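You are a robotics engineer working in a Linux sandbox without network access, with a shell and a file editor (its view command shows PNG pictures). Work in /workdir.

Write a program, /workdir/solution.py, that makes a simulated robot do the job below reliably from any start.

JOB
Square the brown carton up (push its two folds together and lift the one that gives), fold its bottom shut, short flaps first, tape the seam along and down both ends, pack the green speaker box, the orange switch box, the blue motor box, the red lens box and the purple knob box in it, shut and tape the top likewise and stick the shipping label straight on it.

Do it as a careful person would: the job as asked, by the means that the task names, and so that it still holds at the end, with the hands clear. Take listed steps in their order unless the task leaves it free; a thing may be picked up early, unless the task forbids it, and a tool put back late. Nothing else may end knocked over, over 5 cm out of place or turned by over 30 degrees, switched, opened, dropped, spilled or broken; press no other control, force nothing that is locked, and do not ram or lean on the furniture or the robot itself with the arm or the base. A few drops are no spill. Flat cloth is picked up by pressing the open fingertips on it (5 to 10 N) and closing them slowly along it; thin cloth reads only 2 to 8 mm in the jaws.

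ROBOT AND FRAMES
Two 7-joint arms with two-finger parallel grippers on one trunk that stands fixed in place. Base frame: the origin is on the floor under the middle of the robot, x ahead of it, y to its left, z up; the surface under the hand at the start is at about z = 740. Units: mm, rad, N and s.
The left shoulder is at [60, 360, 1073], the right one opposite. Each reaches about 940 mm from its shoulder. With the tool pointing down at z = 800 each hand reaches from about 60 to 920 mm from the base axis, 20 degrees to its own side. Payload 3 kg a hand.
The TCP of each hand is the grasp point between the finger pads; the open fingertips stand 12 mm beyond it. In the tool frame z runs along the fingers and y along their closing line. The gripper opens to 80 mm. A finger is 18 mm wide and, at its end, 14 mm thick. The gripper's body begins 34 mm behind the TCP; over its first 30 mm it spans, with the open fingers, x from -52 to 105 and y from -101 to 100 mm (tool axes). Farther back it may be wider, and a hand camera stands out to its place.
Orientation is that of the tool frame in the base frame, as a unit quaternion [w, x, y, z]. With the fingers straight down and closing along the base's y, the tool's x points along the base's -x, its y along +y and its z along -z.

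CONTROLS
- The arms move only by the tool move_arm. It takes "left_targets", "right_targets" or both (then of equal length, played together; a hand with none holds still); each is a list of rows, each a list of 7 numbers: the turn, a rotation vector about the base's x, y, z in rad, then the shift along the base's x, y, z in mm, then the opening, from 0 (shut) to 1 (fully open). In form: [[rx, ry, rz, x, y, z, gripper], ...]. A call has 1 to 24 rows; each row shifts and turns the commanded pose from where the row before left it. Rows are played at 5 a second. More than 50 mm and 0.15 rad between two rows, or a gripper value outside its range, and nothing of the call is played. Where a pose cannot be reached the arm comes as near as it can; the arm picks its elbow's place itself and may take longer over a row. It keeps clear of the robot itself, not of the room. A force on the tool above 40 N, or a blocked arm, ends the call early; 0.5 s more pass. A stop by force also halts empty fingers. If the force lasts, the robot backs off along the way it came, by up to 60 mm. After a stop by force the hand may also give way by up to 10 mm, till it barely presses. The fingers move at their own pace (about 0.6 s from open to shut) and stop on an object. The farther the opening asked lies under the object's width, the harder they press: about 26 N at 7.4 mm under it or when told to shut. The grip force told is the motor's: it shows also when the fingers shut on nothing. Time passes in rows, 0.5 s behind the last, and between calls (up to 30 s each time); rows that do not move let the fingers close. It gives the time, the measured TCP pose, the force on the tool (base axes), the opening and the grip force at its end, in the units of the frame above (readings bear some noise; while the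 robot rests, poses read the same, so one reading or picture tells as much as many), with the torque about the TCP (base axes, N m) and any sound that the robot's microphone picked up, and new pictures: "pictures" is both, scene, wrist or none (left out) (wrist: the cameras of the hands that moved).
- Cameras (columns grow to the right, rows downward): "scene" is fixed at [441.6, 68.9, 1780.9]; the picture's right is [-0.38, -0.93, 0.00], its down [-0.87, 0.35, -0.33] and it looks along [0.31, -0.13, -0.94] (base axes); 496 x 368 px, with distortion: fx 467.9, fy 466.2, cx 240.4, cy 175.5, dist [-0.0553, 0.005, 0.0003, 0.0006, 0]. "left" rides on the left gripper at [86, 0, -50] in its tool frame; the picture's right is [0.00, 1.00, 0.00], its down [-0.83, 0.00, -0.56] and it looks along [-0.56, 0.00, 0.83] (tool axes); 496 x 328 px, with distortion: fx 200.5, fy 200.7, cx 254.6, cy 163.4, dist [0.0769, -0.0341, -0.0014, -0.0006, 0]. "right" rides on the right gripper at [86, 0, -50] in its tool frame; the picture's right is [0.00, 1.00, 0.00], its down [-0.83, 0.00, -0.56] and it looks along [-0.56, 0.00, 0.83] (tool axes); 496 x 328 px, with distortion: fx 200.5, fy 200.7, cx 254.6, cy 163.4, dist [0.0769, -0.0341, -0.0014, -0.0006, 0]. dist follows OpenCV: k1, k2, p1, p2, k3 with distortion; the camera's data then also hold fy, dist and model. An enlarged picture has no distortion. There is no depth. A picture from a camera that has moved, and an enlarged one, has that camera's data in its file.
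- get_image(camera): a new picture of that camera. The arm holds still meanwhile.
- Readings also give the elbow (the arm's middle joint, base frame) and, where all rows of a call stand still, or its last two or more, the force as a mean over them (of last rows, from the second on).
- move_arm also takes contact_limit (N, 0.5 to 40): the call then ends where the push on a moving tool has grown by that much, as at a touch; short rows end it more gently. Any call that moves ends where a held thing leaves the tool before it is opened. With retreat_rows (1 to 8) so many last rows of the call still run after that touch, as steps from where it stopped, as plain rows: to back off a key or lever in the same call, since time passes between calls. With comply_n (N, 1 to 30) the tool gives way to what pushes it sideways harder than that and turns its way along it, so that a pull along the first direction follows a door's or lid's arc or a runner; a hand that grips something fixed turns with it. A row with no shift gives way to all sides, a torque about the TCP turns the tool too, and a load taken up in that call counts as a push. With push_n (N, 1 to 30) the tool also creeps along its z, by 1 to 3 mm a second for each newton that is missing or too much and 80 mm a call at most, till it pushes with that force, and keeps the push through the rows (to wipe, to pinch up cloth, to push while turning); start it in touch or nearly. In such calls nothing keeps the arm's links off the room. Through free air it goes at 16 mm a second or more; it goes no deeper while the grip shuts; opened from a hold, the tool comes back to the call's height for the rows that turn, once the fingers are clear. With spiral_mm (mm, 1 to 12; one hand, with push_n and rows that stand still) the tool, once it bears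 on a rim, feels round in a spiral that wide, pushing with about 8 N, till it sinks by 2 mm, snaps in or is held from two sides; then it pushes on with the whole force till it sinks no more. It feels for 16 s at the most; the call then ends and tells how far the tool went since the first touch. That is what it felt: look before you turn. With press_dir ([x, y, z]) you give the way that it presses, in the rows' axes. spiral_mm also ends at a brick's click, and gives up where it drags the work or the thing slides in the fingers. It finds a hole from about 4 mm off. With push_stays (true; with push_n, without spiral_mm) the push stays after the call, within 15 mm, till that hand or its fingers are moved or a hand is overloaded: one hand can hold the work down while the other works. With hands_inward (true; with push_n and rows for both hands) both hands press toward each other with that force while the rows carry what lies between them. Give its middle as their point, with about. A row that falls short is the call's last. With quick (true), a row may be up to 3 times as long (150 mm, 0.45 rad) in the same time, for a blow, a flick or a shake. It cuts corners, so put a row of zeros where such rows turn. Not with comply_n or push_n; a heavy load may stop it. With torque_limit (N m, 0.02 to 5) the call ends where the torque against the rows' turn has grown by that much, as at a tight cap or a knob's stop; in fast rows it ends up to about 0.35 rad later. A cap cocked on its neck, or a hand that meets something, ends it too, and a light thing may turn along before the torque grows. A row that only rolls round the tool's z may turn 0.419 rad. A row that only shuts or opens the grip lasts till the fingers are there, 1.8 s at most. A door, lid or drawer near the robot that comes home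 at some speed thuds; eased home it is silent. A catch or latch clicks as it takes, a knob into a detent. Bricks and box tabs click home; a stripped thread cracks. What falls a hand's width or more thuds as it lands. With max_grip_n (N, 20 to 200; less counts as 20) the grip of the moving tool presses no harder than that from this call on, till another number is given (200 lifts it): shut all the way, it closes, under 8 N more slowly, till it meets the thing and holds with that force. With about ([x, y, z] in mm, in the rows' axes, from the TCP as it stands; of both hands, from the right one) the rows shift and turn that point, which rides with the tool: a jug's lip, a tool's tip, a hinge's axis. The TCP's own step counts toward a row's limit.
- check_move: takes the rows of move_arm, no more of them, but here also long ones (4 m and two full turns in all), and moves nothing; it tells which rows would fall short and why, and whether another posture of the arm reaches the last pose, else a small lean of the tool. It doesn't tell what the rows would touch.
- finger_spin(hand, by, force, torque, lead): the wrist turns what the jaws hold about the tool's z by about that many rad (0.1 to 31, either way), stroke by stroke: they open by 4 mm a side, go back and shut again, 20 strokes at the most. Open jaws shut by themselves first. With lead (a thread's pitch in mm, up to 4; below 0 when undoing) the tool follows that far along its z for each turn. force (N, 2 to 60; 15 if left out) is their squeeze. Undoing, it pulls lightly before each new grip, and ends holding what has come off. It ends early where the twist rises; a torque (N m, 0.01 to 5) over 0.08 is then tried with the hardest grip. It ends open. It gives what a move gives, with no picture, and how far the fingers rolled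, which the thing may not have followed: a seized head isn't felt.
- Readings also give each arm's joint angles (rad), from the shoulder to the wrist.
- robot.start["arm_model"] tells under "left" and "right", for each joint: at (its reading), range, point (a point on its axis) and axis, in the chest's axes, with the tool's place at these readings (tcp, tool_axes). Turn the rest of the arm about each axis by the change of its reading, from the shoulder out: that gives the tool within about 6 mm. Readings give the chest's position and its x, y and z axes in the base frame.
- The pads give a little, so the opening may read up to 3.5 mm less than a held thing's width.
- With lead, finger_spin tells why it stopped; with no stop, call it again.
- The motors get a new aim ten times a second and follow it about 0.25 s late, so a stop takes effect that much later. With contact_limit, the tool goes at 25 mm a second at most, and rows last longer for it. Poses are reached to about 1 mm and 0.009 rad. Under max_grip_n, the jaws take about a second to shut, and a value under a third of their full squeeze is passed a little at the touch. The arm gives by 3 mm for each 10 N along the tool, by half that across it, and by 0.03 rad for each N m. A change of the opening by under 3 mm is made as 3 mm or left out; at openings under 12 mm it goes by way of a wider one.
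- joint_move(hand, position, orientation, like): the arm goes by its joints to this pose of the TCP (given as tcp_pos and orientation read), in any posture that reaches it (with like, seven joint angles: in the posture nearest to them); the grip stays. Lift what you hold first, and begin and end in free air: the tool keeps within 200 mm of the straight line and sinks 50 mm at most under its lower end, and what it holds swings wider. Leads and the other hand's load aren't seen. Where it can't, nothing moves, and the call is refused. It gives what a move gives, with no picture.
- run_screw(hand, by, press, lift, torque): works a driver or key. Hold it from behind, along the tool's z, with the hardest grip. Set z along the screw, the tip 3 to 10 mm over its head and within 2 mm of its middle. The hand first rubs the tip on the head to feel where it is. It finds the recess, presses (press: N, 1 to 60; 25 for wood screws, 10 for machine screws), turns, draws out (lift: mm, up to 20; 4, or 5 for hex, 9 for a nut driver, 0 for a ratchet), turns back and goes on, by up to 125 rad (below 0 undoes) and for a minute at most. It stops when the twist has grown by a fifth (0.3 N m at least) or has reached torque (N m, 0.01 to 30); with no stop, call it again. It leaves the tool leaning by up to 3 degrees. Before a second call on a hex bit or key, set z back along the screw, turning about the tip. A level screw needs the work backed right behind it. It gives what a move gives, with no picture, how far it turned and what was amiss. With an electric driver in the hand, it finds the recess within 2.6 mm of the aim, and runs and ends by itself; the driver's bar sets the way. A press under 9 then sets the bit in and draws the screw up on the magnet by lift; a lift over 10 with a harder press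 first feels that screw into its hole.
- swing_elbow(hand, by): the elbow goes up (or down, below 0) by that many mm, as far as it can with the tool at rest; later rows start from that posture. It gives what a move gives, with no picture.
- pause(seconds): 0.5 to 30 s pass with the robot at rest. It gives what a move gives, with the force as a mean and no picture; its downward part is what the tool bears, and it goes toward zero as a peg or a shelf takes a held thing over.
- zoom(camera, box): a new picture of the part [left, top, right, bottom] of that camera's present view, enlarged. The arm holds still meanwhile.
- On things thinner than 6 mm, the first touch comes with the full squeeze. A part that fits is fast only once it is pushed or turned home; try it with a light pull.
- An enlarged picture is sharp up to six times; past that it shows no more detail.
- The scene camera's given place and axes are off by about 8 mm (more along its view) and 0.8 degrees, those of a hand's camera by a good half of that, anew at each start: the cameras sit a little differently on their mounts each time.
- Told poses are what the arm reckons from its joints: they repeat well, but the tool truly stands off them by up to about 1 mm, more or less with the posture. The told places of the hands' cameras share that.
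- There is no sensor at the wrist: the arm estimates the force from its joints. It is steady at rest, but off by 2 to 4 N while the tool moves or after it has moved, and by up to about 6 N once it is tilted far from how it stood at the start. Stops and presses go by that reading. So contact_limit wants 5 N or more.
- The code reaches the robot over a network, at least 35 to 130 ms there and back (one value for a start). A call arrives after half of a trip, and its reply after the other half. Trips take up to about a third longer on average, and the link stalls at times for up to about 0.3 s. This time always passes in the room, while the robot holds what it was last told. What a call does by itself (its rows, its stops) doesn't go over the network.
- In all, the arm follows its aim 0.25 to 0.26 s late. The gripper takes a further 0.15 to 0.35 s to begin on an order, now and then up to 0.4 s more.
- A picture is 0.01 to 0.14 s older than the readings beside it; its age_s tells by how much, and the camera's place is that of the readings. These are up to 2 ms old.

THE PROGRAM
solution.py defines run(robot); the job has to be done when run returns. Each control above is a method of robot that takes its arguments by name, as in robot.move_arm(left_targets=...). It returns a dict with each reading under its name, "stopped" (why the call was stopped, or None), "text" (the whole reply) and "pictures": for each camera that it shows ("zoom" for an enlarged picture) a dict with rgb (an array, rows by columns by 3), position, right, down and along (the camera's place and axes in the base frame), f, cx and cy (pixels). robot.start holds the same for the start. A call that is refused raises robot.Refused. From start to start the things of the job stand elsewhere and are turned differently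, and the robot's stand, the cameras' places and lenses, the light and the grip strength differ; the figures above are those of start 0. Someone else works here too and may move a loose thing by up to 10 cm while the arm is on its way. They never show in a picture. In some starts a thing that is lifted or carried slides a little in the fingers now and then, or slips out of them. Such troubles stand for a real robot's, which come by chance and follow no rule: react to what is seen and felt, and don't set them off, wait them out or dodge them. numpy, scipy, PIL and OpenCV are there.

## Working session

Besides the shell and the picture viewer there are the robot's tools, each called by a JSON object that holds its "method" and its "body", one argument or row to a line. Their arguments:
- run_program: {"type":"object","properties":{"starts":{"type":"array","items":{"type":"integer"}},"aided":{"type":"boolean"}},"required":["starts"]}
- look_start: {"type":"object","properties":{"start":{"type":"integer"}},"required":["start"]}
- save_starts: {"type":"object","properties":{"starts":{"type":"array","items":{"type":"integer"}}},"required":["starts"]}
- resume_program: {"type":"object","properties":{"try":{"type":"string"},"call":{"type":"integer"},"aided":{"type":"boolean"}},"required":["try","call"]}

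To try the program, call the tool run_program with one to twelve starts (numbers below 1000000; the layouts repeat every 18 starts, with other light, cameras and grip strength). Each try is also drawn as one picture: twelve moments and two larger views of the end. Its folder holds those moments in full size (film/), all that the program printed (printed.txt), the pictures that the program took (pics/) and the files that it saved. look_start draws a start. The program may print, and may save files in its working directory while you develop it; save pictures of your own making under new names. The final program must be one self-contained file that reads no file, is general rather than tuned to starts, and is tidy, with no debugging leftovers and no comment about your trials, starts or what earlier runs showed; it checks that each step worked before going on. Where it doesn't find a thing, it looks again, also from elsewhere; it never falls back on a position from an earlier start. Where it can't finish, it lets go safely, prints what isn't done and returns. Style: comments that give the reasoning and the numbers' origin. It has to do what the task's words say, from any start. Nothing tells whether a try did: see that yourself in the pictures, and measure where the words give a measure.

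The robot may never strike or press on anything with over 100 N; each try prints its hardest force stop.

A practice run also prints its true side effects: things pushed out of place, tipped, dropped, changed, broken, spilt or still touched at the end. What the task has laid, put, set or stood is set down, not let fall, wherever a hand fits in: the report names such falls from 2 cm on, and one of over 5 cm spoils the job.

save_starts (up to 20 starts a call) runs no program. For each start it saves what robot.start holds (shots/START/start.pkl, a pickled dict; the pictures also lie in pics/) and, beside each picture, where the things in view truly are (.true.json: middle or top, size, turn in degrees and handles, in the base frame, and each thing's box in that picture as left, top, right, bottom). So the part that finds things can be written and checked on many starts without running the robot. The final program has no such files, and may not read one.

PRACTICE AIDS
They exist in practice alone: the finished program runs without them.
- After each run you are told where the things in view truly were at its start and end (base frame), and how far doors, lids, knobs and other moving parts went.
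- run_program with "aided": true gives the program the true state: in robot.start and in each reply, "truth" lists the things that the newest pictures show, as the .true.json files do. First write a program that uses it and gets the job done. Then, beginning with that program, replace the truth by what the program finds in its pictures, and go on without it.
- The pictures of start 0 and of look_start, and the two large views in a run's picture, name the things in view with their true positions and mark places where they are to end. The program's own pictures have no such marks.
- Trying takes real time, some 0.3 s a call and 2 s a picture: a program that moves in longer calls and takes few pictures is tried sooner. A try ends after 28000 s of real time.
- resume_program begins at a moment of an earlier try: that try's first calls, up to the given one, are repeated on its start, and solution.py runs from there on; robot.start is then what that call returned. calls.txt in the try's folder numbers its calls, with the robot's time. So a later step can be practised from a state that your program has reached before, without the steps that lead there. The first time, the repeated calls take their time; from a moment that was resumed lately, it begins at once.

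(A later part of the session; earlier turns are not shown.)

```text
truly, parts that move: brown carton back wall turns from 90 (shut) to 0 (open) degrees: 178 at the start, 45 to 178 on the way, 91.9 at the end; brown carton back bottom flap turns from 90 (shut) to 0 (open) degrees: 0 at the start, -2.2 to 90.4 on the way, 90 at the end; brown carton right wall turns from 90 (shut) to 0 (open) degrees: 2 at the start, 2 to 135 on the way, 88.1 at the end; brown carton back top flap turns from 90 (shut) to 0 (open) degrees: 0 at the start, -90.9 to 84.3 on the way, 46.2 at the end; brown carton right bottom flap turns from 90 (shut) to 0 (open) degrees: -0 at the start, -0 to 153 on the way, 89.7 at the end; brown carton right top flap turns from 90 (shut) to 0 (open) degrees: -0 at the start, -110.9 to 107.2 on the way, 88.3 at the end; brown carton left wall turns from 90 (shut) to 0 (open) degrees: 2 at the start, 2 to 103.7 on the way, 88.1 at the end; brown carton front bottom flap turns from 90 (shut) to 0 (open) degrees: 0 at the start, 0 to 90.3 on the way, 90 at the end
Drawing back: injected blue 198 94
Drawing back: the blue box lay under the carton's flaps
Drawing back: injected purple -2 33
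DONE []

start 4014: the program ran to its end; ended at 1695 s after 926 calls; force stops 2, the hardest at 43 N; side effects: wj spares3 was dropped, not set down; red lens box was let fall 14 cm into its place; picture: runs/080_start4014/film.png
truly, at the start (base frame, mm): brown carton middle [664.0, -163.0, 742.0], turned -75.0 degrees; green speaker box middle [774.0, 307.0, 757.0], turned 7.0 degrees; brown carton inside top [621.0, -174.0, 818.0], turned -75.0 degrees; orange switch box middle [644.0, 31.0, 757.0], turned 52.0 degrees; blue motor box middle [907.0, 166.0, 757.0], turned -106.0 degrees; red lens box middle [731.0, 175.0, 757.0], turned 62.0 degrees; purple knob box middle [832.0, 66.0, 757.0], turned 175.0 degrees; shipping label middle [943.0, -450.0, 815.0], turned -88.0 degrees; brown carton front bottom flap middle [578.0, -185.0, 742.0], turned to 0.0 degrees (shut 90.0, open 0.0); brown carton left bottom flap middle [573.0, -150.0, 748.0], turned to 0.0 degrees (shut 90.0, open 0.0); brown carton back bottom flap middle [617.0, -330.0, 751.0], turned to 0.0 degrees (shut 90.0, open 0.0); brown carton left wall middle [655.0, -129.0, 748.0], turned to 2.0 degrees (shut 90.0, open 0.0); brown carton back wall middle [702.0, -307.0, 751.0], turned to 178.0 degrees (shut 90.0, open 0.0); brown carton left top flap middle [737.0, -107.0, 748.0], turned to 0.0 degrees (shut 90.0, open 0.0); brown carton front top flap middle [750.0, -140.0, 742.0], turned to 0.0 degrees (shut 90.0, open 0.0); brown carton back top flap middle [788.0, -285.0, 751.0], turned to 0.0 degrees (shut 90.0, open 0.0)
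truly, at the end (base frame, mm): brown carton middle [589.0, -40.0, 792.0], turned 114.0 degrees; orange switch box middle [699.0, -73.0, 764.0], turned 22.0 degrees; blue motor box middle [673.0, -1.0, 760.0], turned -157.0 degrees; red lens box middle [641.0, 15.0, 796.0], turned 30.0 degrees; purple knob box middle [693.0, -57.0, 798.0], turned -156.0 degrees; shipping label middle [943.0, -450.0, 815.0], turned -88.0 degrees; brown carton front top flap middle [616.0, -28.0, 867.0], turned to 51.2 degrees (shut 90.0, open 0.0); brown carton right top flap middle [629.0, 61.0, 840.0], turned to 88.5 degrees (shut 90.0, open 0.0); brown carton back top flap middle [701.0, 15.0, 868.0], turned to 49.1 degrees (shut 90.0, open 0.0); brown carton left top flap middle [687.0, -75.0, 840.0], turned to 88.5 degrees (shut 90.0, open 0.0); brown carton right wall middle [613.0, 96.0, 792.0], turned to 88.0 degrees (shut 90.0, open 0.0); brown carton left wall middle [703.0, -109.0, 792.0], turned to 88.0 degrees (shut 90.0, open 0.0); brown carton back wall middle [727.0, 27.0, 792.0], turned to 92.0 degrees (shut 90.0, open 0.0); brown carton right bottom flap middle [629.0, 61.0, 745.0], turned to 89.7 degrees (shut 90.0, open 0.0); brown carton left bottom flap middle [687.0, -75.0, 745.0], turned to 89.7 degrees (shut 90.0, open 0.0)
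truly, parts that move: brown carton front bottom flap turns from 90 (shut) to 0 (open) degrees: 0 at the start, 0 to 90.4 on the way, 90 at the end; brown carton left bottom flap turns from 90 (shut) to 0 (open) degrees: 0 at the start, 0 to 152.2 on the way, 89.7 at the end; brown carton back bottom flap turns from 90 (shut) to 0 (open) degrees: 0 at the start, -2.3 to 90.3 on the way, 90 at the end; brown carton left wall turns from 90 (shut) to 0 (open) degrees: 2 at the start, 2 to 135 on the way, 88 at the end; brown carton back wall turns from 90 (shut) to 0 (open) degrees: 178 at the start, 45 to 178 on the way, 92 at the end; brown carton left top flap turns from 90 (shut) to 0 (open) degrees: 0 at the start, -107.5 to 107.3 on the way, 88.5 at the end; brown carton front top flap turns from 90 (shut) to 0 (open) degrees: 0 at the start, -91.1 to 89.2 on the way, 51.2 at the end; brown carton back top flap turns from 90 (shut) to 0 (open) degrees: 0 at the start, -90.5 to 87.1 on the way, 49.1 at the end
Drawing back: injected green 161 63
Drawing back: the green box lay under the carton's flaps
Drawing back: (stopped in row 4 (left hand): the force on the tool passed its limit at 40 N (the readings are from after the stop); the commanded pos
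Drawing back: the green box lay under the carton's flaps
Drawing back: (stopped in row 7 (left hand): the held thing left the tool; the commanded pose is now the measured one)
Drawing back: injected red 38 -3
Drawing back: (stopped in row 5 (left hand): the held thing left the tool; the commanded pose is now the measured one)
Drawing back: something in the carton is in the box's way
Drawing back: (stopped in row 5 (left hand): the held thing left the tool; the commanded pose is now the measured one)
DONE []

start 4015: the program ran to its end; ended at 1240 s after 681 calls; force stops 0; side effects: wj spares3 was dropped, not set down; red lens box was let fall 12 cm into its place; picture: runs/080_start4015/film.png
truly, at the start (base frame, mm): brown carton middle [700.0, 15.0, 742.0], turned -90.0 degrees; green speaker box middle [620.0, 202.0, 757.0], turned -87.0 degrees; brown carton inside top [655.0, 15.0, 818.0], turned -90.0 degrees; orange switch box middle [566.0, 315.0, 757.0], turned -7.0 degrees; blue motor box middle [828.0, 326.0, 757.0], turned 119.0 degrees; red lens box middle [712.0, 330.0, 757.0], turned -42.0 degrees; purple knob box middle [797.0, 166.0, 757.0], turned -8.0 degrees; shipping label middle [870.0, -295.0, 815.0], turned -90.0 degrees; brown carton back wall middle [700.0, -135.0, 751.0], turned to 178.0 degrees (shut 90.0, open 0.0); brown carton back bottom flap middle [611.0, -135.0, 751.0], turned to 0.0 degrees (shut 90.0, open 0.0); brown carton back top flap middle [789.0, -135.0, 751.0], turned to 0.0 degrees (shut 90.0, open 0.0); brown carton front bottom flap middle [611.0, 15.0, 742.0], turned to 0.0 degrees (shut 90.0, open 0.0); brown carton left wall middle [700.0, 50.0, 748.0], turned to 2.0 degrees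 (shut 90.0, open 0.0); brown carton left bottom flap middle [615.0, 50.0, 748.0], turned to 0.0 degrees (shut 90.0, open 0.0); brown carton front top flap middle [789.0, 15.0, 742.0], turned to 0.0 degrees (shut 90.0, open 0.0); brown carton left top flap middle [785.0, 50.0, 748.0], turned to 0.0 degrees (shut 90.0, open 0.0)
truly, at the end (base frame, mm): brown carton middle [566.0, -37.0, 792.0], turned 113.0 degrees; orange switch box middle [677.0, -62.0, 764.0], turned 30.0 degrees; red lens box middle [667.0, -7.0, 794.0], turned -152.0 degrees; purple knob box middle [626.0, 62.0, 798.0], turned -156.0 degrees; shipping label middle [870.0, -295.0, 815.0], turned -90.0 degrees; brown carton front top flap middle [593.0, -25.0, 867.0], turned to 51.5 degrees (shut 90.0, open 0.0); brown carton right top flap middle [608.0, 64.0, 840.0], turned to 88.1 degrees (shut 90.0, open 0.0); brown carton back top flap middle [685.0, 19.0, 874.0], turned to 35.7 degrees (shut 90.0, open 0.0); brown carton left top flap middle [663.0, -73.0, 840.0], turned to 88.6 degrees (shut 90.0, open 0.0); brown carton right wall middle [592.0, 99.0, 792.0], turned to 87.9 degrees (shut 90.0, open 0.0); brown carton left wall middle [679.0, -108.0, 792.0], turned to 87.9 degrees (shut 90.0, open 0.0); brown carton back wall middle [705.0, 28.0, 792.0], turned to 92.1 degrees (shut 90.0, open 0.0)
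truly, parts that move: brown carton back wall turns from 90 (shut) to 0 (open) degrees: 178 at the start, 45 to 178 on the way, 92.1 at the end; brown carton back bottom flap turns from 90 (shut) to 0 (open) degrees: 0 at the start, -2.2 to 90.4 on the way, 90 at the end; brown carton back top flap turns from 90 (shut) to 0 (open) degrees: 0 at the start, -124.9 to 87 on the way, 35.7 at the end; brown carton front bottom flap turns from 90 (shut) to 0 (open) degrees: 0 at the start, 0 to 90.3 on the way, 90 at the end; brown carton left wall turns from 90 (shut) to 0 (open) degrees: 2 at the start, 2 to 135 on the way, 87.9 at the end; brown carton left bottom flap turns from 90 (shut) to 0 (open) degrees: 0 at the start, 0 to 147.9 on the way, 89.7 at the end; brown carton front top flap turns from 90 (shut) to 0 (open) degrees: 0 at the start, -91.8 to 89.9 on the way, 51.5 at the end; brown carton left top flap turns from 90 (shut) to 0 (open) degrees: 0 at the start, -109.9 to 108.8 on the way, 88.6 at the end
Drawing back: injected red -22 30
Drawing back: the purple box lay under the carton's flaps
Drawing back: injected purple 147 107
DONE []

start 4016: the program ran to its end; ended at 1245 s after 671 calls; force stops 0; side effects: wj spares1 was dropped, not set down; orange switch box was let fall 18 cm into its place; picture: runs/080_start4016/film.png
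truly, at the start (base frame, mm): brown carton middle [737.0, -64.0, 742.0], turned -94.0 degrees; green speaker box middle [706.0, 217.0, 757.0], turned -163.0 degrees; brown carton inside top [692.0, -61.0, 818.0], turned -94.0 degrees; orange switch box middle [719.0, 319.0, 757.0], turned 108.0 degrees; blue motor box middle [561.0, 273.0, 757.0], turned 92.0 degrees; red lens box middle [591.0, 173.0, 757.0], turned 9.0 degrees; purple knob box middle [834.0, 213.0, 757.0], turned -97.0 degrees; shipping label middle [908.0, -352.0, 815.0], turned -80.0 degrees; brown carton back bottom flap middle [639.0, -208.0, 751.0], turned to 0.0 degrees (shut 90.0, open 0.0); brown carton front bottom flap middle [648.0, -58.0, 742.0], turned to 0.0 degrees (shut 90.0, open 0.0); brown carton left bottom flap middle [654.0, -23.0, 748.0], turned to 0.0 degrees (shut 90.0, open 0.0); brown carton back wall middle [727.0, -214.0, 751.0], turned to 178.0 degrees (shut 90.0, open 0.0); brown carton left wall middle [739.0, -29.0, 748.0], turned to 2.0 degrees (shut 90.0, open 0.0); brown carton back top flap middle [816.0, -219.0, 751.0], turned to 0.0 degrees (shut 90.0, open 0.0); brown carton front top flap middle [826.0, -70.0, 742.0], turned to 0.0 degrees (shut 90.0, open 0.0); brown carton left top flap middle [824.0, -35.0, 748.0], turned to 0.0 degrees (shut 90.0, open 0.0)
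truly, at the end (base frame, mm): brown carton middle [591.0, -37.0, 792.0], turned 113.0 degrees; orange switch box middle [689.0, 20.0, 760.0], turned 26.0 degrees; blue motor box middle [693.0, -60.0, 764.0], turned 27.0 degrees; red lens box middle [649.0, 56.0, 798.0], turned 25.0 degrees; purple knob box middle [700.0, -53.0, 798.0], turned -154.0 degrees; shipping label middle [908.0, -352.0, 815.0], turned -80.0 degrees; brown carton front top flap middle [618.0, -26.0, 867.0], turned to 50.3 degrees (shut 90.0, open 0.0); brown carton right top flap middle [633.0, 63.0, 840.0], turned to 88.4 degrees (shut 90.0, open 0.0); brown carton back top flap middle [705.0, 17.0, 869.0], turned to 47.2 degrees (shut 90.0, open 0.0); brown carton left top flap middle [689.0, -73.0, 840.0], turned to 88.5 degrees (shut 90.0, open 0.0); brown carton right wall middle [616.0, 98.0, 792.0], turned to 88.0 degrees (shut 90.0, open 0.0); brown carton left wall middle [705.0, -107.0, 792.0], turned to 88.0 degrees (shut 90.0, open 0.0); brown carton back wall middle [730.0, 28.0, 792.0], turned to 92.0 degrees (shut 90.0, open 0.0); brown carton left bottom flap middle [689.0, -73.0, 745.0], turned to 89.7 degrees (shut 90.0, open 0.0); brown carton front bottom flap middle [626.0, -22.0, 742.0], turned to 90.0 degrees (shut 90.0, open 0.0); brown carton back bottom flap middle [695.0, 13.0, 742.0], turned to 90.0 degrees (shut 90.0, open 0.0)
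truly, parts that move: brown carton back bottom flap turns from 90 (shut) to 0 (open) degrees: 0 at the start, -2.3 to 90.3 on the way, 90 at the end; brown carton front bottom flap turns from 90 (shut) to 0 (open) degrees: 0 at the start, 0 to 90.3 on the way, 90 at the end; brown carton left bottom flap turns from 90 (shut) to 0 (open) degrees: 0 at the start, 0 to 147.8 on the way, 89.7 at the end; brown carton back wall turns from 90 (shut) to 0 (open) degrees: 178 at the start, 45 to 178 on the way, 92 at the end; brown carton left wall turns from 90 (shut) to 0 (open) degrees: 2 at the start, 2 to 135 on the way, 88 at the end; brown carton back top flap turns from 90 (shut) to 0 (open) degrees: 0 at the start, -90.4 to 85.1 on the way, 47.2 at the end; brown carton front top flap turns from 90 (shut) to 0 (open) degrees: 0 at the start, -91.5 to 88.5 on the way, 50.3 at the end; brown carton left top flap turns from 90 (shut) to 0 (open) degrees: 0 at the start, -108.8 to 107.3 on the way, 88.5 at the end
Drawing back: injected green 165 103
Drawing back: the green box lay under the carton's flaps
Drawing back: injected orange 11 37
Drawing back: the fingers missed the red box
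DONE []

start 4019: the program ran to its end; ended at 1280 s after 696 calls; force stops 0; side effects: wj spares1 was dropped, not set down; orange switch box was let fall 17 cm into its place; picture: runs/080_start4019/film.png
truly, at the start (base frame, mm): brown carton middle [694.0, -45.0, 742.0], turned -95.0 degrees; green speaker box middle [584.0, 207.0, 757.0], turned 38.0 degrees; brown carton inside top [649.0, -41.0, 818.0], turned -95.0 degrees; orange switch box middle [600.0, 322.0, 757.0], turned -83.0 degrees; blue motor box middle [692.0, 162.0, 757.0], turned 10.0 degrees; red lens box middle [702.0, 268.0, 757.0], turned -7.0 degrees; purple knob box middle [821.0, 277.0, 757.0], turned -45.0 degrees; shipping label middle [897.0, -354.0, 815.0], turned -86.0 degrees; brown carton back bottom flap middle [592.0, -187.0, 751.0], turned to 0.0 degrees (shut 90.0, open 0.0); brown carton back wall middle [681.0, -194.0, 751.0], turned to 178.0 degrees (shut 90.0, open 0.0); brown carton front bottom flap middle [605.0, -37.0, 742.0], turned to 0.0 degrees (shut 90.0, open 0.0); brown carton left bottom flap middle [612.0, -3.0, 748.0], turned to 0.0 degrees (shut 90.0, open 0.0); brown carton back top flap middle [769.0, -202.0, 751.0], turned to 0.0 degrees (shut 90.0, open 0.0); brown carton left wall middle [697.0, -10.0, 748.0], turned to 2.0 degrees (shut 90.0, open 0.0); brown carton front top flap middle [782.0, -52.0, 742.0], turned to 0.0 degrees (shut 90.0, open 0.0); brown carton left top flap middle [781.0, -17.0, 748.0], turned to 0.0 degrees (shut 90.0, open 0.0)
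truly, at the end (base frame, mm): brown carton middle [590.0, -39.0, 792.0], turned 114.0 degrees; orange switch box middle [650.0, 2.0, 762.0], turned -156.0 degrees; blue motor box middle [700.0, -56.0, 764.0], turned 25.0 degrees; red lens box middle [647.0, 55.0, 798.0], turned 25.0 degrees; purple knob box middle [697.0, -53.0, 798.0], turned -155.0 degrees; shipping label middle [897.0, -354.0, 815.0], turned -86.0 degrees; brown carton front top flap middle [617.0, -27.0, 867.0], turned to 50.9 degrees (shut 90.0, open 0.0); brown carton right top flap middle [630.0, 62.0, 840.0], turned to 88.3 degrees (shut 90.0, open 0.0); brown carton back top flap middle [703.0, 16.0, 869.0], turned to 47.4 degrees (shut 90.0, open 0.0); brown carton left top flap middle [688.0, -74.0, 840.0], turned to 88.5 degrees (shut 90.0, open 0.0); brown carton right wall middle [614.0, 96.0, 792.0], turned to 88.1 degrees (shut 90.0, open 0.0); brown carton left wall middle [704.0, -108.0, 792.0], turned to 88.1 degrees (shut 90.0, open 0.0); brown carton back wall middle [728.0, 27.0, 792.0], turned to 91.9 degrees (shut 90.0, open 0.0); brown carton left bottom flap middle [688.0, -74.0, 745.0], turned to 89.7 degrees (shut 90.0, open 0.0); brown carton back bottom flap middle [693.0, 12.0, 742.0], turned to 90.0 degrees (shut 90.0, open 0.0)
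truly, parts that move: brown carton back bottom flap turns from 90 (shut) to 0 (open) degrees: 0 at the start, -2.3 to 90.3 on the way, 90 at the end; brown carton back wall turns from 90 (shut) to 0 (open) degrees: 178 at the start, 45 to 178 on the way, 91.9 at the end; brown carton front bottom flap turns from 90 (shut) to 0 (open) degrees: 0 at the start, 0 to 90.3 on the way, 90 at the end; brown carton left bottom flap turns from 90 (shut) to 0 (open) degrees: 0 at the start, 0 to 147 on the way, 89.7 at the end; brown carton back top flap turns from 90 (shut) to 0 (open) degrees: 0 at the start, -91.3 to 85.7 on the way, 47.4 at the end; brown carton left wall turns from 90 (shut) to 0 (open) degrees: 2 at the start, 2 to 135 on the way, 88.1 at the end; brown carton front top flap turns from 90 (shut) to 0 (open) degrees: 0 at the start, -91.3 to 89.1 on the way, 50.9 at the end; brown carton left top flap turns from 90 (shut) to 0 (open) degrees: 0 at the start, -109.2 to 106.9 on the way, 88.5 at the end
Drawing back: the orange box has moved
Drawing back: the orange box lay under the carton's flaps
Drawing back: injected orange 12 -3
Drawing back: injected red 171 111
DONE []

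start 4021: the program ran to its end; ended at 1294 s after 725 calls; force stops 1, the hardest at 40 N; side effects: wj spares0 was dropped, not set down; green speaker box was let fall 17 cm into its place; picture: runs/080_start4021/film.png
truly, at the start (base frame, mm): brown carton middle [672.0, 37.0, 742.0], turned -91.0 degrees; green speaker box middle [613.0, 223.0, 757.0], turned -65.0 degrees; brown carton inside top [628.0, 37.0, 818.0], turned -91.0 degrees; orange switch box middle [602.0, 334.0, 757.0], turned -34.0 degrees; blue motor box middle [733.0, 201.0, 757.0], turned -168.0 degrees; red lens box middle [712.0, 387.0, 757.0], turned 113.0 degrees; purple knob box middle [868.0, 366.0, 757.0], turned 147.0 degrees; shipping label middle [894.0, -304.0, 815.0], turned -87.0 degrees; brown carton back bottom flap middle [582.0, -112.0, 751.0], turned to 0.0 degrees (shut 90.0, open 0.0); brown carton back wall middle [671.0, -113.0, 751.0], turned to 178.0 degrees (shut 90.0, open 0.0); brown carton front bottom flap middle [583.0, 37.0, 742.0], turned to 0.0 degrees (shut 90.0, open 0.0); brown carton left bottom flap middle [588.0, 73.0, 748.0], turned to 0.0 degrees (shut 90.0, open 0.0); brown carton back top flap middle [760.0, -114.0, 751.0], turned to 0.0 degrees (shut 90.0, open 0.0); brown carton left wall middle [673.0, 72.0, 748.0], turned to 2.0 degrees (shut 90.0, open 0.0); brown carton front top flap middle [761.0, 36.0, 742.0], turned to 0.0 degrees (shut 90.0, open 0.0); brown carton left top flap middle [758.0, 71.0, 748.0], turned to 0.0 degrees (shut 90.0, open 0.0)
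truly, at the end (base frame, mm): brown carton middle [590.0, -37.0, 792.0], turned 113.0 degrees; orange switch box middle [704.0, -67.0, 764.0], turned 24.0 degrees; blue motor box middle [675.0, 1.0, 760.0], turned -156.0 degrees; red lens box middle [645.0, 54.0, 798.0], turned 24.0 degrees; purple knob box middle [696.0, -55.0, 798.0], turned -157.0 degrees; shipping label middle [894.0, -304.0, 815.0], turned -87.0 degrees; brown carton front top flap middle [617.0, -26.0, 867.0], turned to 51.1 degrees (shut 90.0, open 0.0); brown carton right top flap middle [631.0, 64.0, 840.0], turned to 88.5 degrees (shut 90.0, open 0.0); brown carton back top flap middle [703.0, 17.0, 868.0], turned to 48.8 degrees (shut 90.0, open 0.0); brown carton left top flap middle [688.0, -73.0, 840.0], turned to 88.6 degrees (shut 90.0, open 0.0); brown carton right wall middle [615.0, 98.0, 792.0], turned to 87.9 degrees (shut 90.0, open 0.0); brown carton left wall middle [704.0, -107.0, 792.0], turned to 87.9 degrees (shut 90.0, open 0.0); brown carton back wall middle [729.0, 28.0, 792.0], turned to 92.1 degrees (shut 90.0, open 0.0); brown carton left bottom flap middle [688.0, -73.0, 745.0], turned to 89.7 degrees (shut 90.0, open 0.0)
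truly, parts that move: brown carton back bottom flap turns from 90 (shut) to 0 (open) degrees: 0 at the start, -2.3 to 90.4 on the way, 90 at the end; brown carton back wall turns from 90 (shut) to 0 (open) degrees: 178 at the start, 45 to 178 on the way, 92.1 at the end; brown carton front bottom flap turns from 90 (shut) to 0 (open) degrees: 0 at the start, 0 to 90.3 on the way, 90 at the end; brown carton left bottom flap turns from 90 (shut) to 0 (open) degrees: 0 at the start, 0 to 146.8 on the way, 89.7 at the end; brown carton back top flap turns from 90 (shut) to 0 (open) degrees: 0 at the start, -90.3 to 86.9 on the way, 48.8 at the end; brown carton left wall turns from 90 (shut) to 0 (open) degrees: 2 at the start, 2 to 135 on the way, 87.9 at the end; brown carton front top flap turns from 90 (shut) to 0 (open) degrees: 0 at the start, -91.3 to 89.3 on the way, 51.1 at the end; brown carton left top flap turns from 90 (shut) to 0 (open) degrees: 0 at the start, -108.2 to 106 on the way, 88.6 at the end
Drawing back: injected green 59 1
Drawing back: injected blue 154 41
Drawing back: the blue box lay under the carton's flaps
Drawing back: (stopped in row 8 (left hand): the force on the tool passed its limit at 40 N (the readings are from after the stop); the commanded pos
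DONE []

start 4025: the program ran to its end; ended at 1223 s after 652 calls; force stops 0; side effects: wj spares0 was dropped, not set down; green speaker box was let fall 17 cm into its place; picture: runs/080_start4025/film.png
truly, at the start (base frame, mm): brown carton middle [671.0, -11.0, 742.0], turned -84.0 degrees; green speaker box middle [598.0, 265.0, 757.0], turned 11.0 degrees; brown carton inside top [627.0, -16.0, 818.0], turned -84.0 degrees; orange switch box middle [605.0, 402.0, 757.0], turned -121.0 degrees; blue motor box middle [729.0, 189.0, 757.0], turned 13.0 degrees; red lens box middle [740.0, 351.0, 757.0], turned 83.0 degrees; purple knob box middle [822.0, 241.0, 757.0], turned -89.0 degrees; shipping label middle [904.0, -318.0, 815.0], turned -104.0 degrees; brown carton front bottom flap middle [583.0, -20.0, 742.0], turned to 0.0 degrees (shut 90.0, open 0.0); brown carton back bottom flap middle [598.0, -170.0, 751.0], turned to 0.0 degrees (shut 90.0, open 0.0); brown carton left bottom flap middle [583.0, 15.0, 748.0], turned to 0.0 degrees (shut 90.0, open 0.0); brown carton back wall middle [687.0, -160.0, 751.0], turned to 178.0 degrees (shut 90.0, open 0.0); brown carton left wall middle [668.0, 24.0, 748.0], turned to 2.0 degrees (shut 90.0, open 0.0); brown carton left top flap middle [752.0, 32.0, 748.0], turned to 0.0 degrees (shut 90.0, open 0.0); brown carton front top flap middle [760.0, -2.0, 742.0], turned to 0.0 degrees (shut 90.0, open 0.0); brown carton back top flap middle [775.0, -151.0, 751.0], turned to 0.0 degrees (shut 90.0, open 0.0)
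truly, at the end (base frame, mm): brown carton middle [591.0, -39.0, 792.0], turned 115.0 degrees; green speaker box middle [690.0, 2.0, 760.0], turned 26.0 degrees; blue motor box middle [701.0, -58.0, 764.0], turned 25.0 degrees; red lens box middle [649.0, 57.0, 798.0], turned 25.0 degrees; purple knob box middle [699.0, -51.0, 798.0], turned -155.0 degrees; shipping label middle [904.0, -318.0, 815.0], turned -104.0 degrees; brown carton front top flap middle [618.0, -26.0, 867.0], turned to 51.6 degrees (shut 90.0, open 0.0); brown carton right top flap middle [631.0, 62.0, 841.0], turned to 87.7 degrees (shut 90.0, open 0.0); brown carton back top flap middle [704.0, 16.0, 869.0], turned to 47.9 degrees (shut 90.0, open 0.0); brown carton left top flap middle [691.0, -73.0, 841.0], turned to 87.9 degrees (shut 90.0, open 0.0); brown carton right wall middle [614.0, 96.0, 792.0], turned to 88.8 degrees (shut 90.0, open 0.0); brown carton left wall middle [707.0, -107.0, 792.0], turned to 88.8 degrees (shut 90.0, open 0.0); brown carton back wall middle [730.0, 28.0, 792.0], turned to 91.2 degrees (shut 90.0, open 0.0); brown carton left bottom flap middle [691.0, -73.0, 745.0], turned to 89.7 degrees (shut 90.0, open 0.0)
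truly, parts that move: brown carton front bottom flap turns from 90 (shut) to 0 (open) degrees: 0 at the start, 0 to 90.3 on the way, 90 at the end; brown carton back bottom flap turns from 90 (shut) to 0 (open) degrees: 0 at the start, -2.2 to 90.4 on the way, 90 at the end; brown carton left bottom flap turns from 90 (shut) to 0 (open) degrees: 0 at the start, 0 to 146.5 on the way, 89.7 at the end; brown carton back wall turns from 90 (shut) to 0 (open) degrees: 178 at the start, 45 to 178 on the way, 91.2 at the end; brown carton left wall turns from 90 (shut) to 0 (open) degrees: 2 at the start, 2 to 135 on the way, 88.8 at the end; brown carton left top flap turns from 90 (shut) to 0 (open) degrees: 0 at the start, -108.8 to 107.2 on the way, 87.9 at the end; brown carton front top flap turns from 90 (shut) to 0 (open) degrees: 0 at the start, -91.4 to 90 on the way, 51.6 at the end; brown carton back top flap turns from 90 (shut) to 0 (open) degrees: 0 at the start, -90 to 86 on the way, 47.9 at the end
Drawing back: injected green -21 27
Drawing back: injected orange 196 120
Drawing back: the orange box lay under the carton's flaps
DONE []

start 4026: the program ran to its end; ended at 2244 s after 1218 calls; force stops 2, the hardest at 40 N; side effects: wj spares0 was dropped, not set down; green speaker box was let fall 15 cm into its place; orange switch box was let fall 4 cm into its place; red lens box was let fall 4 cm into its place; picture: runs/080_start4026/film.png
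truly, at the start (base frame, mm): brown carton middle [700.0, 65.0, 742.0], turned -90.0 degrees; green speaker box middle [649.0, 310.0, 757.0], turned -117.0 degrees; brown carton inside top [655.0, 65.0, 818.0], turned -90.0 degrees; orange switch box middle [640.0, 418.0, 757.0], turned 77.0 degrees; blue motor box middle [837.0, 366.0, 757.0], turned 125.0 degrees; red lens box middle [758.0, 228.0, 757.0], turned -175.0 degrees; purple knob box middle [539.0, 319.0, 757.0], turned 87.0 degrees; shipping label middle [870.0, -245.0, 815.0], turned -90.0 degrees; brown carton back bottom flap middle [611.0, -85.0, 751.0], turned to 0.0 degrees (shut 90.0, open 0.0); brown carton left bottom flap middle [615.0, 100.0, 748.0], turned to 0.0 degrees (shut 90.0, open 0.0); brown carton front bottom flap middle [611.0, 65.0, 742.0], turned to 0.0 degrees (shut 90.0, open 0.0); brown carton back wall middle [700.0, -85.0, 751.0], turned to 178.0 degrees (shut 90.0, open 0.0); brown carton left wall middle [700.0, 100.0, 748.0], turned to 2.0 degrees (shut 90.0, open 0.0); brown carton back top flap middle [789.0, -85.0, 751.0], turned to 0.0 degrees (shut 90.0, open 0.0); brown carton left top flap middle [785.0, 100.0, 748.0], turned to 0.0 degrees (shut 90.0, open 0.0)
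truly, at the end (base frame, mm): brown carton middle [566.0, -38.0, 792.0], turned 113.0 degrees; orange switch box middle [679.0, -67.0, 764.0], turned 22.0 degrees; blue motor box middle [684.0, -77.0, 798.0], turned -155.0 degrees; red lens box middle [650.0, 4.0, 760.0], turned -156.0 degrees; purple knob box middle [654.0, 0.0, 794.0], turned 23.0 degrees; shipping label middle [870.0, -245.0, 815.0], turned -90.0 degrees; brown carton front top flap middle [594.0, -26.0, 867.0], turned to 51.5 degrees (shut 90.0, open 0.0); brown carton right top flap middle [608.0, 63.0, 840.0], turned to 88.4 degrees (shut 90.0, open 0.0); brown carton back top flap middle [679.0, 16.0, 869.0], turned to 48.1 degrees (shut 90.0, open 0.0); brown carton left top flap middle [664.0, -73.0, 840.0], turned to 88.5 degrees (shut 90.0, open 0.0); brown carton right wall middle [592.0, 97.0, 792.0], turned to 88.0 degrees (shut 90.0, open 0.0); brown carton left wall middle [680.0, -108.0, 792.0], turned to 88.0 degrees (shut 90.0, open 0.0); brown carton back wall middle [705.0, 27.0, 792.0], turned to 92.0 degrees (shut 90.0, open 0.0); brown carton left bottom flap middle [664.0, -73.0, 745.0], turned to 89.7 degrees (shut 90.0, open 0.0); red tape gun middle [672.0, -405.0, 769.0], turned 10.0 degrees
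truly, parts that move: brown carton back bottom flap turns from 90 (shut) to 0 (open) degrees: 0 at the start, -2.2 to 90.3 on the way, 90 at the end; brown carton left bottom flap turns from 90 (shut) to 0 (open) degrees: 0 at the start, 0 to 147.1 on the way, 89.7 at the end; brown carton front bottom flap turns from 90 (shut) to 0 (open) degrees: 0 at the start, 0 to 90.3 on the way, 90 at the end; brown carton back wall turns from 90 (shut) to 0 (open) degrees: 178 at the start, 45 to 178 on the way, 92 at the end; brown carton left wall turns from 90 (shut) to 0 (open) degrees: 2 at the start, 2 to 135 on the way, 88 at the end; brown carton back top flap turns from 90 (shut) to 0 (open) degrees: 0 at the start, -90.9 to 86.3 on the way, 48.1 at the end; brown carton left top flap turns from 90 (shut) to 0 (open) degrees: 0 at the start, -109.2 to 107.7 on the way, 88.5 at the end; brown carton front top flap turns from 90 (shut) to 0 (open) degrees: 0 at the start, -91.4 to 89.7 on the way, 51.5 at the end
Drawing back: (stopped in row 16 (right hand): the held thing left the tool; the commanded pose is now the measured one)
Drawing back: injected green 67 46
Drawing back: (stopped in row 6 (left hand): the force on the tool passed its limit at 40 N (the readings are from after the stop); the commanded pos
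Drawing back: something in the carton is in the box's way
Drawing back: something in the carton is in the box's way
Drawing back: something in the carton is in the box's way
Drawing back: something in the carton is in the box's way
Drawing back: something in the carton is in the box's way
Drawing back: (stopped in row 7 (left hand): the held thing left the tool; the commanded pose is now the measured one)
Drawing back: (stopped in row 6 (left hand): the force on the tool passed its limit at 40 N (the readings are from after the stop); the commanded pos
Drawing back: injected blue 172 75
Drawing back: the blue box lay under the carton's flaps
Drawing back: something in the carton is in the box's way
Drawing back: something in the carton is in the box's way
Drawing back: something in the carton is in the box's way
Drawing back: something in the carton is in the box's way
Drawing back: something in the carton is in the box's way
DONE []

start 4027: the program ran to its end; ended at 1526 s after 826 calls; force stops 0; side effects: wj spares4 was dropped, not set down; purple knob box was let fall 14 cm into its place; picture: runs/080_start4027/film.png
truly, at the start (base frame, mm): brown carton middle [739.0, -133.0, 742.0], turned -100.0 degrees; green speaker box middle [760.0, 55.0, 757.0], turned 113.0 degrees; brown carton inside top [695.0, -125.0, 818.0], turned -100.0 degrees; orange switch box middle [642.0, 131.0, 757.0], turned -104.0 degrees; blue motor box middle [794.0, 196.0, 757.0], turned 159.0 degrees; red lens box middle [679.0, 335.0, 757.0], turned 7.0 degrees; purple knob box middle [903.0, 185.0, 757.0], turned -176.0 degrees; shipping label middle [947.0, -395.0, 815.0], turned -90.0 degrees; brown carton back bottom flap middle [624.0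, -264.0, 751.0], turned to 0.0 degrees (shut 90.0, open 0.0); brown carton back wall middle [712.0, -280.0, 751.0], turned to 178.0 degrees (shut 90.0, open 0.0); brown carton back top flap middle [799.0, -296.0, 751.0], turned to 0.0 degrees (shut 90.0, open 0.0); brown carton front bottom flap middle [651.0, -117.0, 742.0], turned to 0.0 degrees (shut 90.0, open 0.0); brown carton left bottom flap middle [661.0, -83.0, 748.0], turned to 0.0 degrees (shut 90.0, open 0.0); brown carton left wall middle [745.0, -98.0, 748.0], turned to 2.0 degrees (shut 90.0, open 0.0); brown carton front top flap middle [826.0, -149.0, 742.0], turned to 0.0 degrees (shut 90.0, open 0.0); red tape gun middle [786.0, -568.0, 769.0], turned -3.0 degrees
truly, at the end (base frame, mm): brown carton middle [587.0, -39.0, 792.0], turned 114.0 degrees; blue motor box middle [671.0, 1.0, 760.0], turned -156.0 degrees; red lens box middle [648.0, 39.0, 794.0], turned 24.0 degrees; purple knob box middle [680.0, -43.0, 796.0], turned -156.0 degrees; shipping label middle [947.0, -395.0, 815.0], turned -90.0 degrees; brown carton front top flap middle [614.0, -28.0, 867.0], turned to 51.6 degrees (shut 90.0, open 0.0); brown carton right top flap middle [628.0, 62.0, 840.0], turned to 88.1 degrees (shut 90.0, open 0.0); brown carton back top flap middle [705.0, 18.0, 874.0], turned to 35.8 degrees (shut 90.0, open 0.0); brown carton left top flap middle [684.0, -74.0, 840.0], turned to 88.6 degrees (shut 90.0, open 0.0); brown carton right wall middle [611.0, 96.0, 792.0], turned to 87.9 degrees (shut 90.0, open 0.0); brown carton left wall middle [701.0, -109.0, 792.0], turned to 87.9 degrees (shut 90.0, open 0.0); brown carton back wall middle [725.0, 27.0, 792.0], turned to 92.1 degrees (shut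 90.0, open 0.0)
truly, parts that move: brown carton back bottom flap turns from 90 (shut) to 0 (open) degrees: 0 at the start, -2.2 to 90.4 on the way, 90 at the end; brown carton back wall turns from 90 (shut) to 0 (open) degrees: 178 at the start, 45 to 178 on the way, 92.1 at the end; brown carton back top flap turns from 90 (shut) to 0 (open) degrees: 0 at the start, -99 to 86.9 on the way, 35.8 at the end; brown carton front bottom flap turns from 90 (shut) to 0 (open) degrees: 0 at the start, 0 to 90.3 on the way, 90 at the end; brown carton left bottom flap turns from 90 (shut) to 0 (open) degrees: 0 at the start, 0 to 150.5 on the way, 89.7 at the end; brown carton left wall turns from 90 (shut) to 0 (open) degrees: 2 at the start, 2 to 135 on the way, 87.9 at the end; brown carton front top flap turns from 90 (shut) to 0 (open) degrees: 0 at the start, -92.1 to 90 on the way, 51.6 at the end; brown carton left top flap turns from 90 (shut) to 0 (open) degrees: 0 at the start, -109.7 to 107.4 on the way, 88.6 at the end
Drawing back: injected blue 172 46
Drawing back: the blue box lay under the carton's flaps
Drawing back: the carton has moved
Drawing back: injected purple 40 8
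DONE []

start 4028: the program ran to its end; ended at 775 s after 456 calls; force stops 1, the hardest at 41 N; side effects: none; picture: runs/080_start4028/film.png
truly, at the start (base frame, mm): brown carton middle [701.0, -19.0, 742.0], turned -104.0 degrees; green speaker box middle [806.0, 150.0, 757.0], turned -12.0 degrees; brown carton inside top [658.0, -8.0, 818.0], turned -104.0 degrees; orange switch box middle [634.0, 316.0, 757.0], turned -6.0 degrees; blue motor box middle [706.0, 162.0, 757.0], turned 3.0 degrees; red lens box middle [720.0, 312.0, 757.0], turned -85.0 degrees; purple knob box middle [809.0, 262.0, 757.0], turned 82.0 degrees; shipping label middle [870.0, -295.0, 815.0], turned -90.0 degrees; brown carton back bottom flap middle [578.0, -142.0, 751.0], turned to 0.0 degrees (shut 90.0, open 0.0); brown carton back wall middle [664.0, -164.0, 751.0], turned to 178.0 degrees (shut 90.0, open 0.0); brown carton front bottom flap middle [615.0, 3.0, 742.0], turned to 0.0 degrees (shut 90.0, open 0.0); brown carton left bottom flap middle [628.0, 36.0, 748.0], turned to 0.0 degrees (shut 90.0, open 0.0); brown carton left wall middle [710.0, 15.0, 748.0], turned to 2.0 degrees (shut 90.0, open 0.0); brown carton back top flap middle [750.0, -186.0, 751.0], turned to 0.0 degrees (shut 90.0, open 0.0); brown carton front top flap middle [788.0, -41.0, 742.0], turned to 0.0 degrees (shut 90.0, open 0.0); brown carton left top flap middle [792.0, -6.0, 748.0], turned to 0.0 degrees (shut 90.0, open 0.0)
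truly, at the end (base frame, mm): brown carton middle [788.0, -5.0, 780.0], turned 90.0 degrees; green speaker box middle [755.0, 300.0, 757.0], turned 25.0 degrees; brown carton inside top [876.0, -5.0, 795.0], turned 90.0 degrees; orange switch box middle [634.0, 316.0, 757.0], turned -6.0 degrees; blue motor box middle [816.0, 230.0, 757.0], turned 25.0 degrees; red lens box middle [715.0, 379.0, 757.0], turned -156.0 degrees; purple knob box middle [815.0, 379.0, 757.0], turned 25.0 degrees; shipping label middle [870.0, -295.0, 815.0], turned -90.0 degrees; brown carton right top flap middle [792.0, 110.0, 894.0], turned to -0.6 degrees (shut 90.0, open 0.0); brown carton left top flap middle [792.0, -113.0, 894.0], turned to 0.7 degrees (shut 90.0, open 0.0); brown carton front top flap middle [731.0, -5.0, 848.0], turned to 0.9 degrees (shut 90.0, open 0.0); brown carton back top flap middle [848.0, 1.0, 947.0], turned to 0.3 degrees (shut 90.0, open 0.0); brown carton right wall middle [847.0, 110.0, 829.0], turned to 87.7 degrees (shut 90.0, open 0.0); brown carton left wall middle [847.0, -114.0, 829.0], turned to 87.7 degrees (shut 90.0, open 0.0); brown carton back wall middle [905.0, 1.0, 879.0], turned to 92.3 degrees (shut 90.0, open 0.0); brown carton right bottom flap middle [878.0, 72.0, 795.0], turned to 90.9 degrees (shut 90.0, open 0.0)
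truly, parts that move: brown carton back bottom flap turns from 90 (shut) to 0 (open) degrees: 0 at the start, -2.3 to 90.4 on the way, 90.3 at the end; brown carton back wall turns from 90 (shut) to 0 (open) degrees: 178 at the start, 45 to 178 on the way, 92.3 at the end; brown carton front bottom flap turns from 90 (shut) to 0 (open) degrees: 0 at the start, 0 to 90.3 on the way, 90.3 at the end; brown carton left bottom flap turns from 90 (shut) to 0 (open) degrees: 0 at the start, 0 to 149.6 on the way, 90 at the end; brown carton left wall turns from 90 (shut) to 0 (open) degrees: 2 at the start, 2 to 135 on the way, 87.7 at the end; brown carton back top flap turns from 90 (shut) to 0 (open) degrees: 0 at the start, 0 to 1.5 on the way, 0.3 at the end; brown carton front top flap turns from 90 (shut) to 0 (open) degrees: 0 at the start, 0 to 1.4 on the way, 0.9 at the end; brown carton left top flap turns from 90 (shut) to 0 (open) degrees: 0 at the start, 0 to 0.7 on the way, 0.7 at the end
Drawing back: (stopped in row 16 (right hand): the held thing left the tool; the commanded pose is now the measured one)
Drawing back: (stopped in row 15 (left hand): the force on the tool passed its limit at 41 N (the readings are from after the stop); the commanded po
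TROUBLE 456 Trouble('the carton is not as it should be') [('turn_over', 1956), ('must', 1588), ('until', 1583)]
```

```bash
cd /workdir; tail -32 runs/080_start4028/log.txt | cut -c1-220; ls runs/080_start4028/film; tail -25 runs/080_start4028/calls.txt | cut -c1-150
```

```text
329 press 42 -8.5 L [-0.1 -3.7 13.2] R [ 1.8 -5.9 -5.1] heard: rip 3.173182290732039
334 press 25 -8.5 L [ 0.1 -3.3 13.1] R [ 2.2 -6.3 -5.3] heard: rip 2.36181097190063
339 press 7 -8.5 L [ 0.  -3.4 13.2] R [ 1.1 -7.6 -5. ] heard: rip 2.521899402672941
341 in hand 0.94 L [ 0.2 -3.6 13.3] R [-1.4 -1.5 -7.5]  
348 press -104 -2.5 L [ 0.5 -3.6 13. ] R [ 1.  -2.8 -0.5] heard: rip -5.9
349 -84 L [ 0.6 -4.  13.1] R [ 1.5 -3.1  1.8] heard: rip
350 -64 L [ 0.8 -4.  12.7] R [ 1.  -3.4  2.6] heard: rip
351 -44 L [ 0.8 -4.1 12.4] R [ 2.1 -0.5  4.3] heard: rip
352 -24 L [ 0.8 -3.9 12.5] R [ 1.2 -2.9  4.6] heard: rip
353 -4 L [ 0.2 -3.8 13.2] R [ 0.8 -5.2  4.8] heard: rip
354 16 L [ 0.5 -4.  12.6] R [ 0.7 -3.8  3.6] heard: rip
355 lifted L [ 0.2 -3.6 12.8] R [ 0.3 -0.1 -5.6] heard: snap 
   ! 359 stopped in row 16 (right hand): the held thing left the tool; the commanded pose is now the measured one []
      left [595.4  69.7 933.9] F [ 0.9 -3.3  2.1] T [ 0.2 -0.   0.2] q 0.16 0.28 0.32 2.2 1.74 0.41 0.89
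      right [ 655.2 -431.7  803.2] F [ 0.4 -0.4 -0.6] T [ 0.1  0.3 -0.1] q 0.73 0.96 -1.04 1.98 1.56 1.16 0.9
375 fallen L [-0.1 -1.3  1. ] R [-0.7  1.  -0.9]  3 [ 666.5 -460.5  767.6   82.2   -1.1    0.9] 0.92 None
381 fallen gun gripped L [-0.3 -1.9  0.2] R [ 1.4  1.1 -0.6]  21.8
384 slid L [-0.2 -2.2  0.6] R [ 0.3  0.8 -0.4] 
394 fallen L [-1.6 -1.7  0.3] R [-0.2 -1.4  1.4]  3 [ 585.7 -490.5  767.9   10.5   -0.3    1. ] 0.91 None
Drawing back: a move was cut short (stopped in row 16 (right hand): the held thing left the tool; the commanded pose is now the measured one)
409 see L [-0.6 -2.1 -0.7] R [-1.3 -1.2 -2.5]  0 [634.9  -8.1 117.3  71.3  80.2  80.4  84.5] 0.88 0.89 
409 tape [30 27 26 27 27 27 27 27 27 28 27 27 25 24 23]
== step 6 from call 409 t 696.3
423 see L [ 0.9 -3.5 -0.5] R [ 1.6 -1.5 -0.8]  0 [635.9  -6.5  92.1  79.5  78.3  83.9  81.6] 0.91 0.91 
   ! 427 stopped in row 15 (left hand): the force on the tool passed its limit at 41 N (the readings are from after the []
      left [657.  116.5 929.7] F [-1.2  1.2  4.4] T [ 0.2 -0.   0. ] q -0.21 0.47 0.62 1.96 -0.32 0.64 -0.98
      right [ 671.5 -128.9  929. ] F [ 2.1 -1.4  0.7] T [ 0.3  0.1 -0. ] q -0.16 0.47 0.54 1.95 -0.27 0.62 -1.1
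Drawing back: a move was cut short (stopped in row 15 (left hand): the force on the tool passed its limit at 41 N (the readings are from after the stop); the commanded pose is now the measured one)
442 see L [ 0.1  0.1 -0.1] R [ 1.6  1.3 -2.2]  0 [921.3 -17.6   0.3 -11.1] 0.46 0.36 
449 see L [-1.8 -2.  -1.3] R [ 0.5  0.9 -1.8]  0 [936.3  16.    0.   15.3] 0.49 0.46 
456 see L [-1.3 -1.4 -0.1] R [-0.3  1.2 -1.3]  1 [856.3   1.2  92.4  84.3  90.   95.1  34.6] 0.38 0.43 
TROUBLE 456 Trouble('the carton is not as it should be') [('turn_over', 1956), ('must', 1588), ('until', 1583)]
00_0s.png
01_26s.png
02_63s.png
03_88s.png
04_130s.png
05_168s.png
06_252s.png
07_323s.png
08_451s.png
09_563s.png
10_736s.png
11_775s.png
432 736.5 s move_arm
433 737.8 s joint_move
434 741.3 s move_arm
435 742.8 s joint_move
436 744.3 s move_arm
437 745.1 s joint_move
438 746.6 s move_arm
439 747.4 s joint_move
440 749.7 s move_arm
441 749.8 s get_image
442 749.9 s get_image
443 756.3 s move_arm
444 757.0 s joint_move
445 759.7 s move_arm
446 760.5 s joint_move
447 762.5 s move_arm
448 762.5 s get_image
449 762.6 s get_image
450 768.8 s move_arm
451 769.5 s joint_move
452 771.7 s move_arm
453 772.5 s joint_move
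454 775.2 s move_arm
455 775.3 s get_image
456 775.4 s get_image
```

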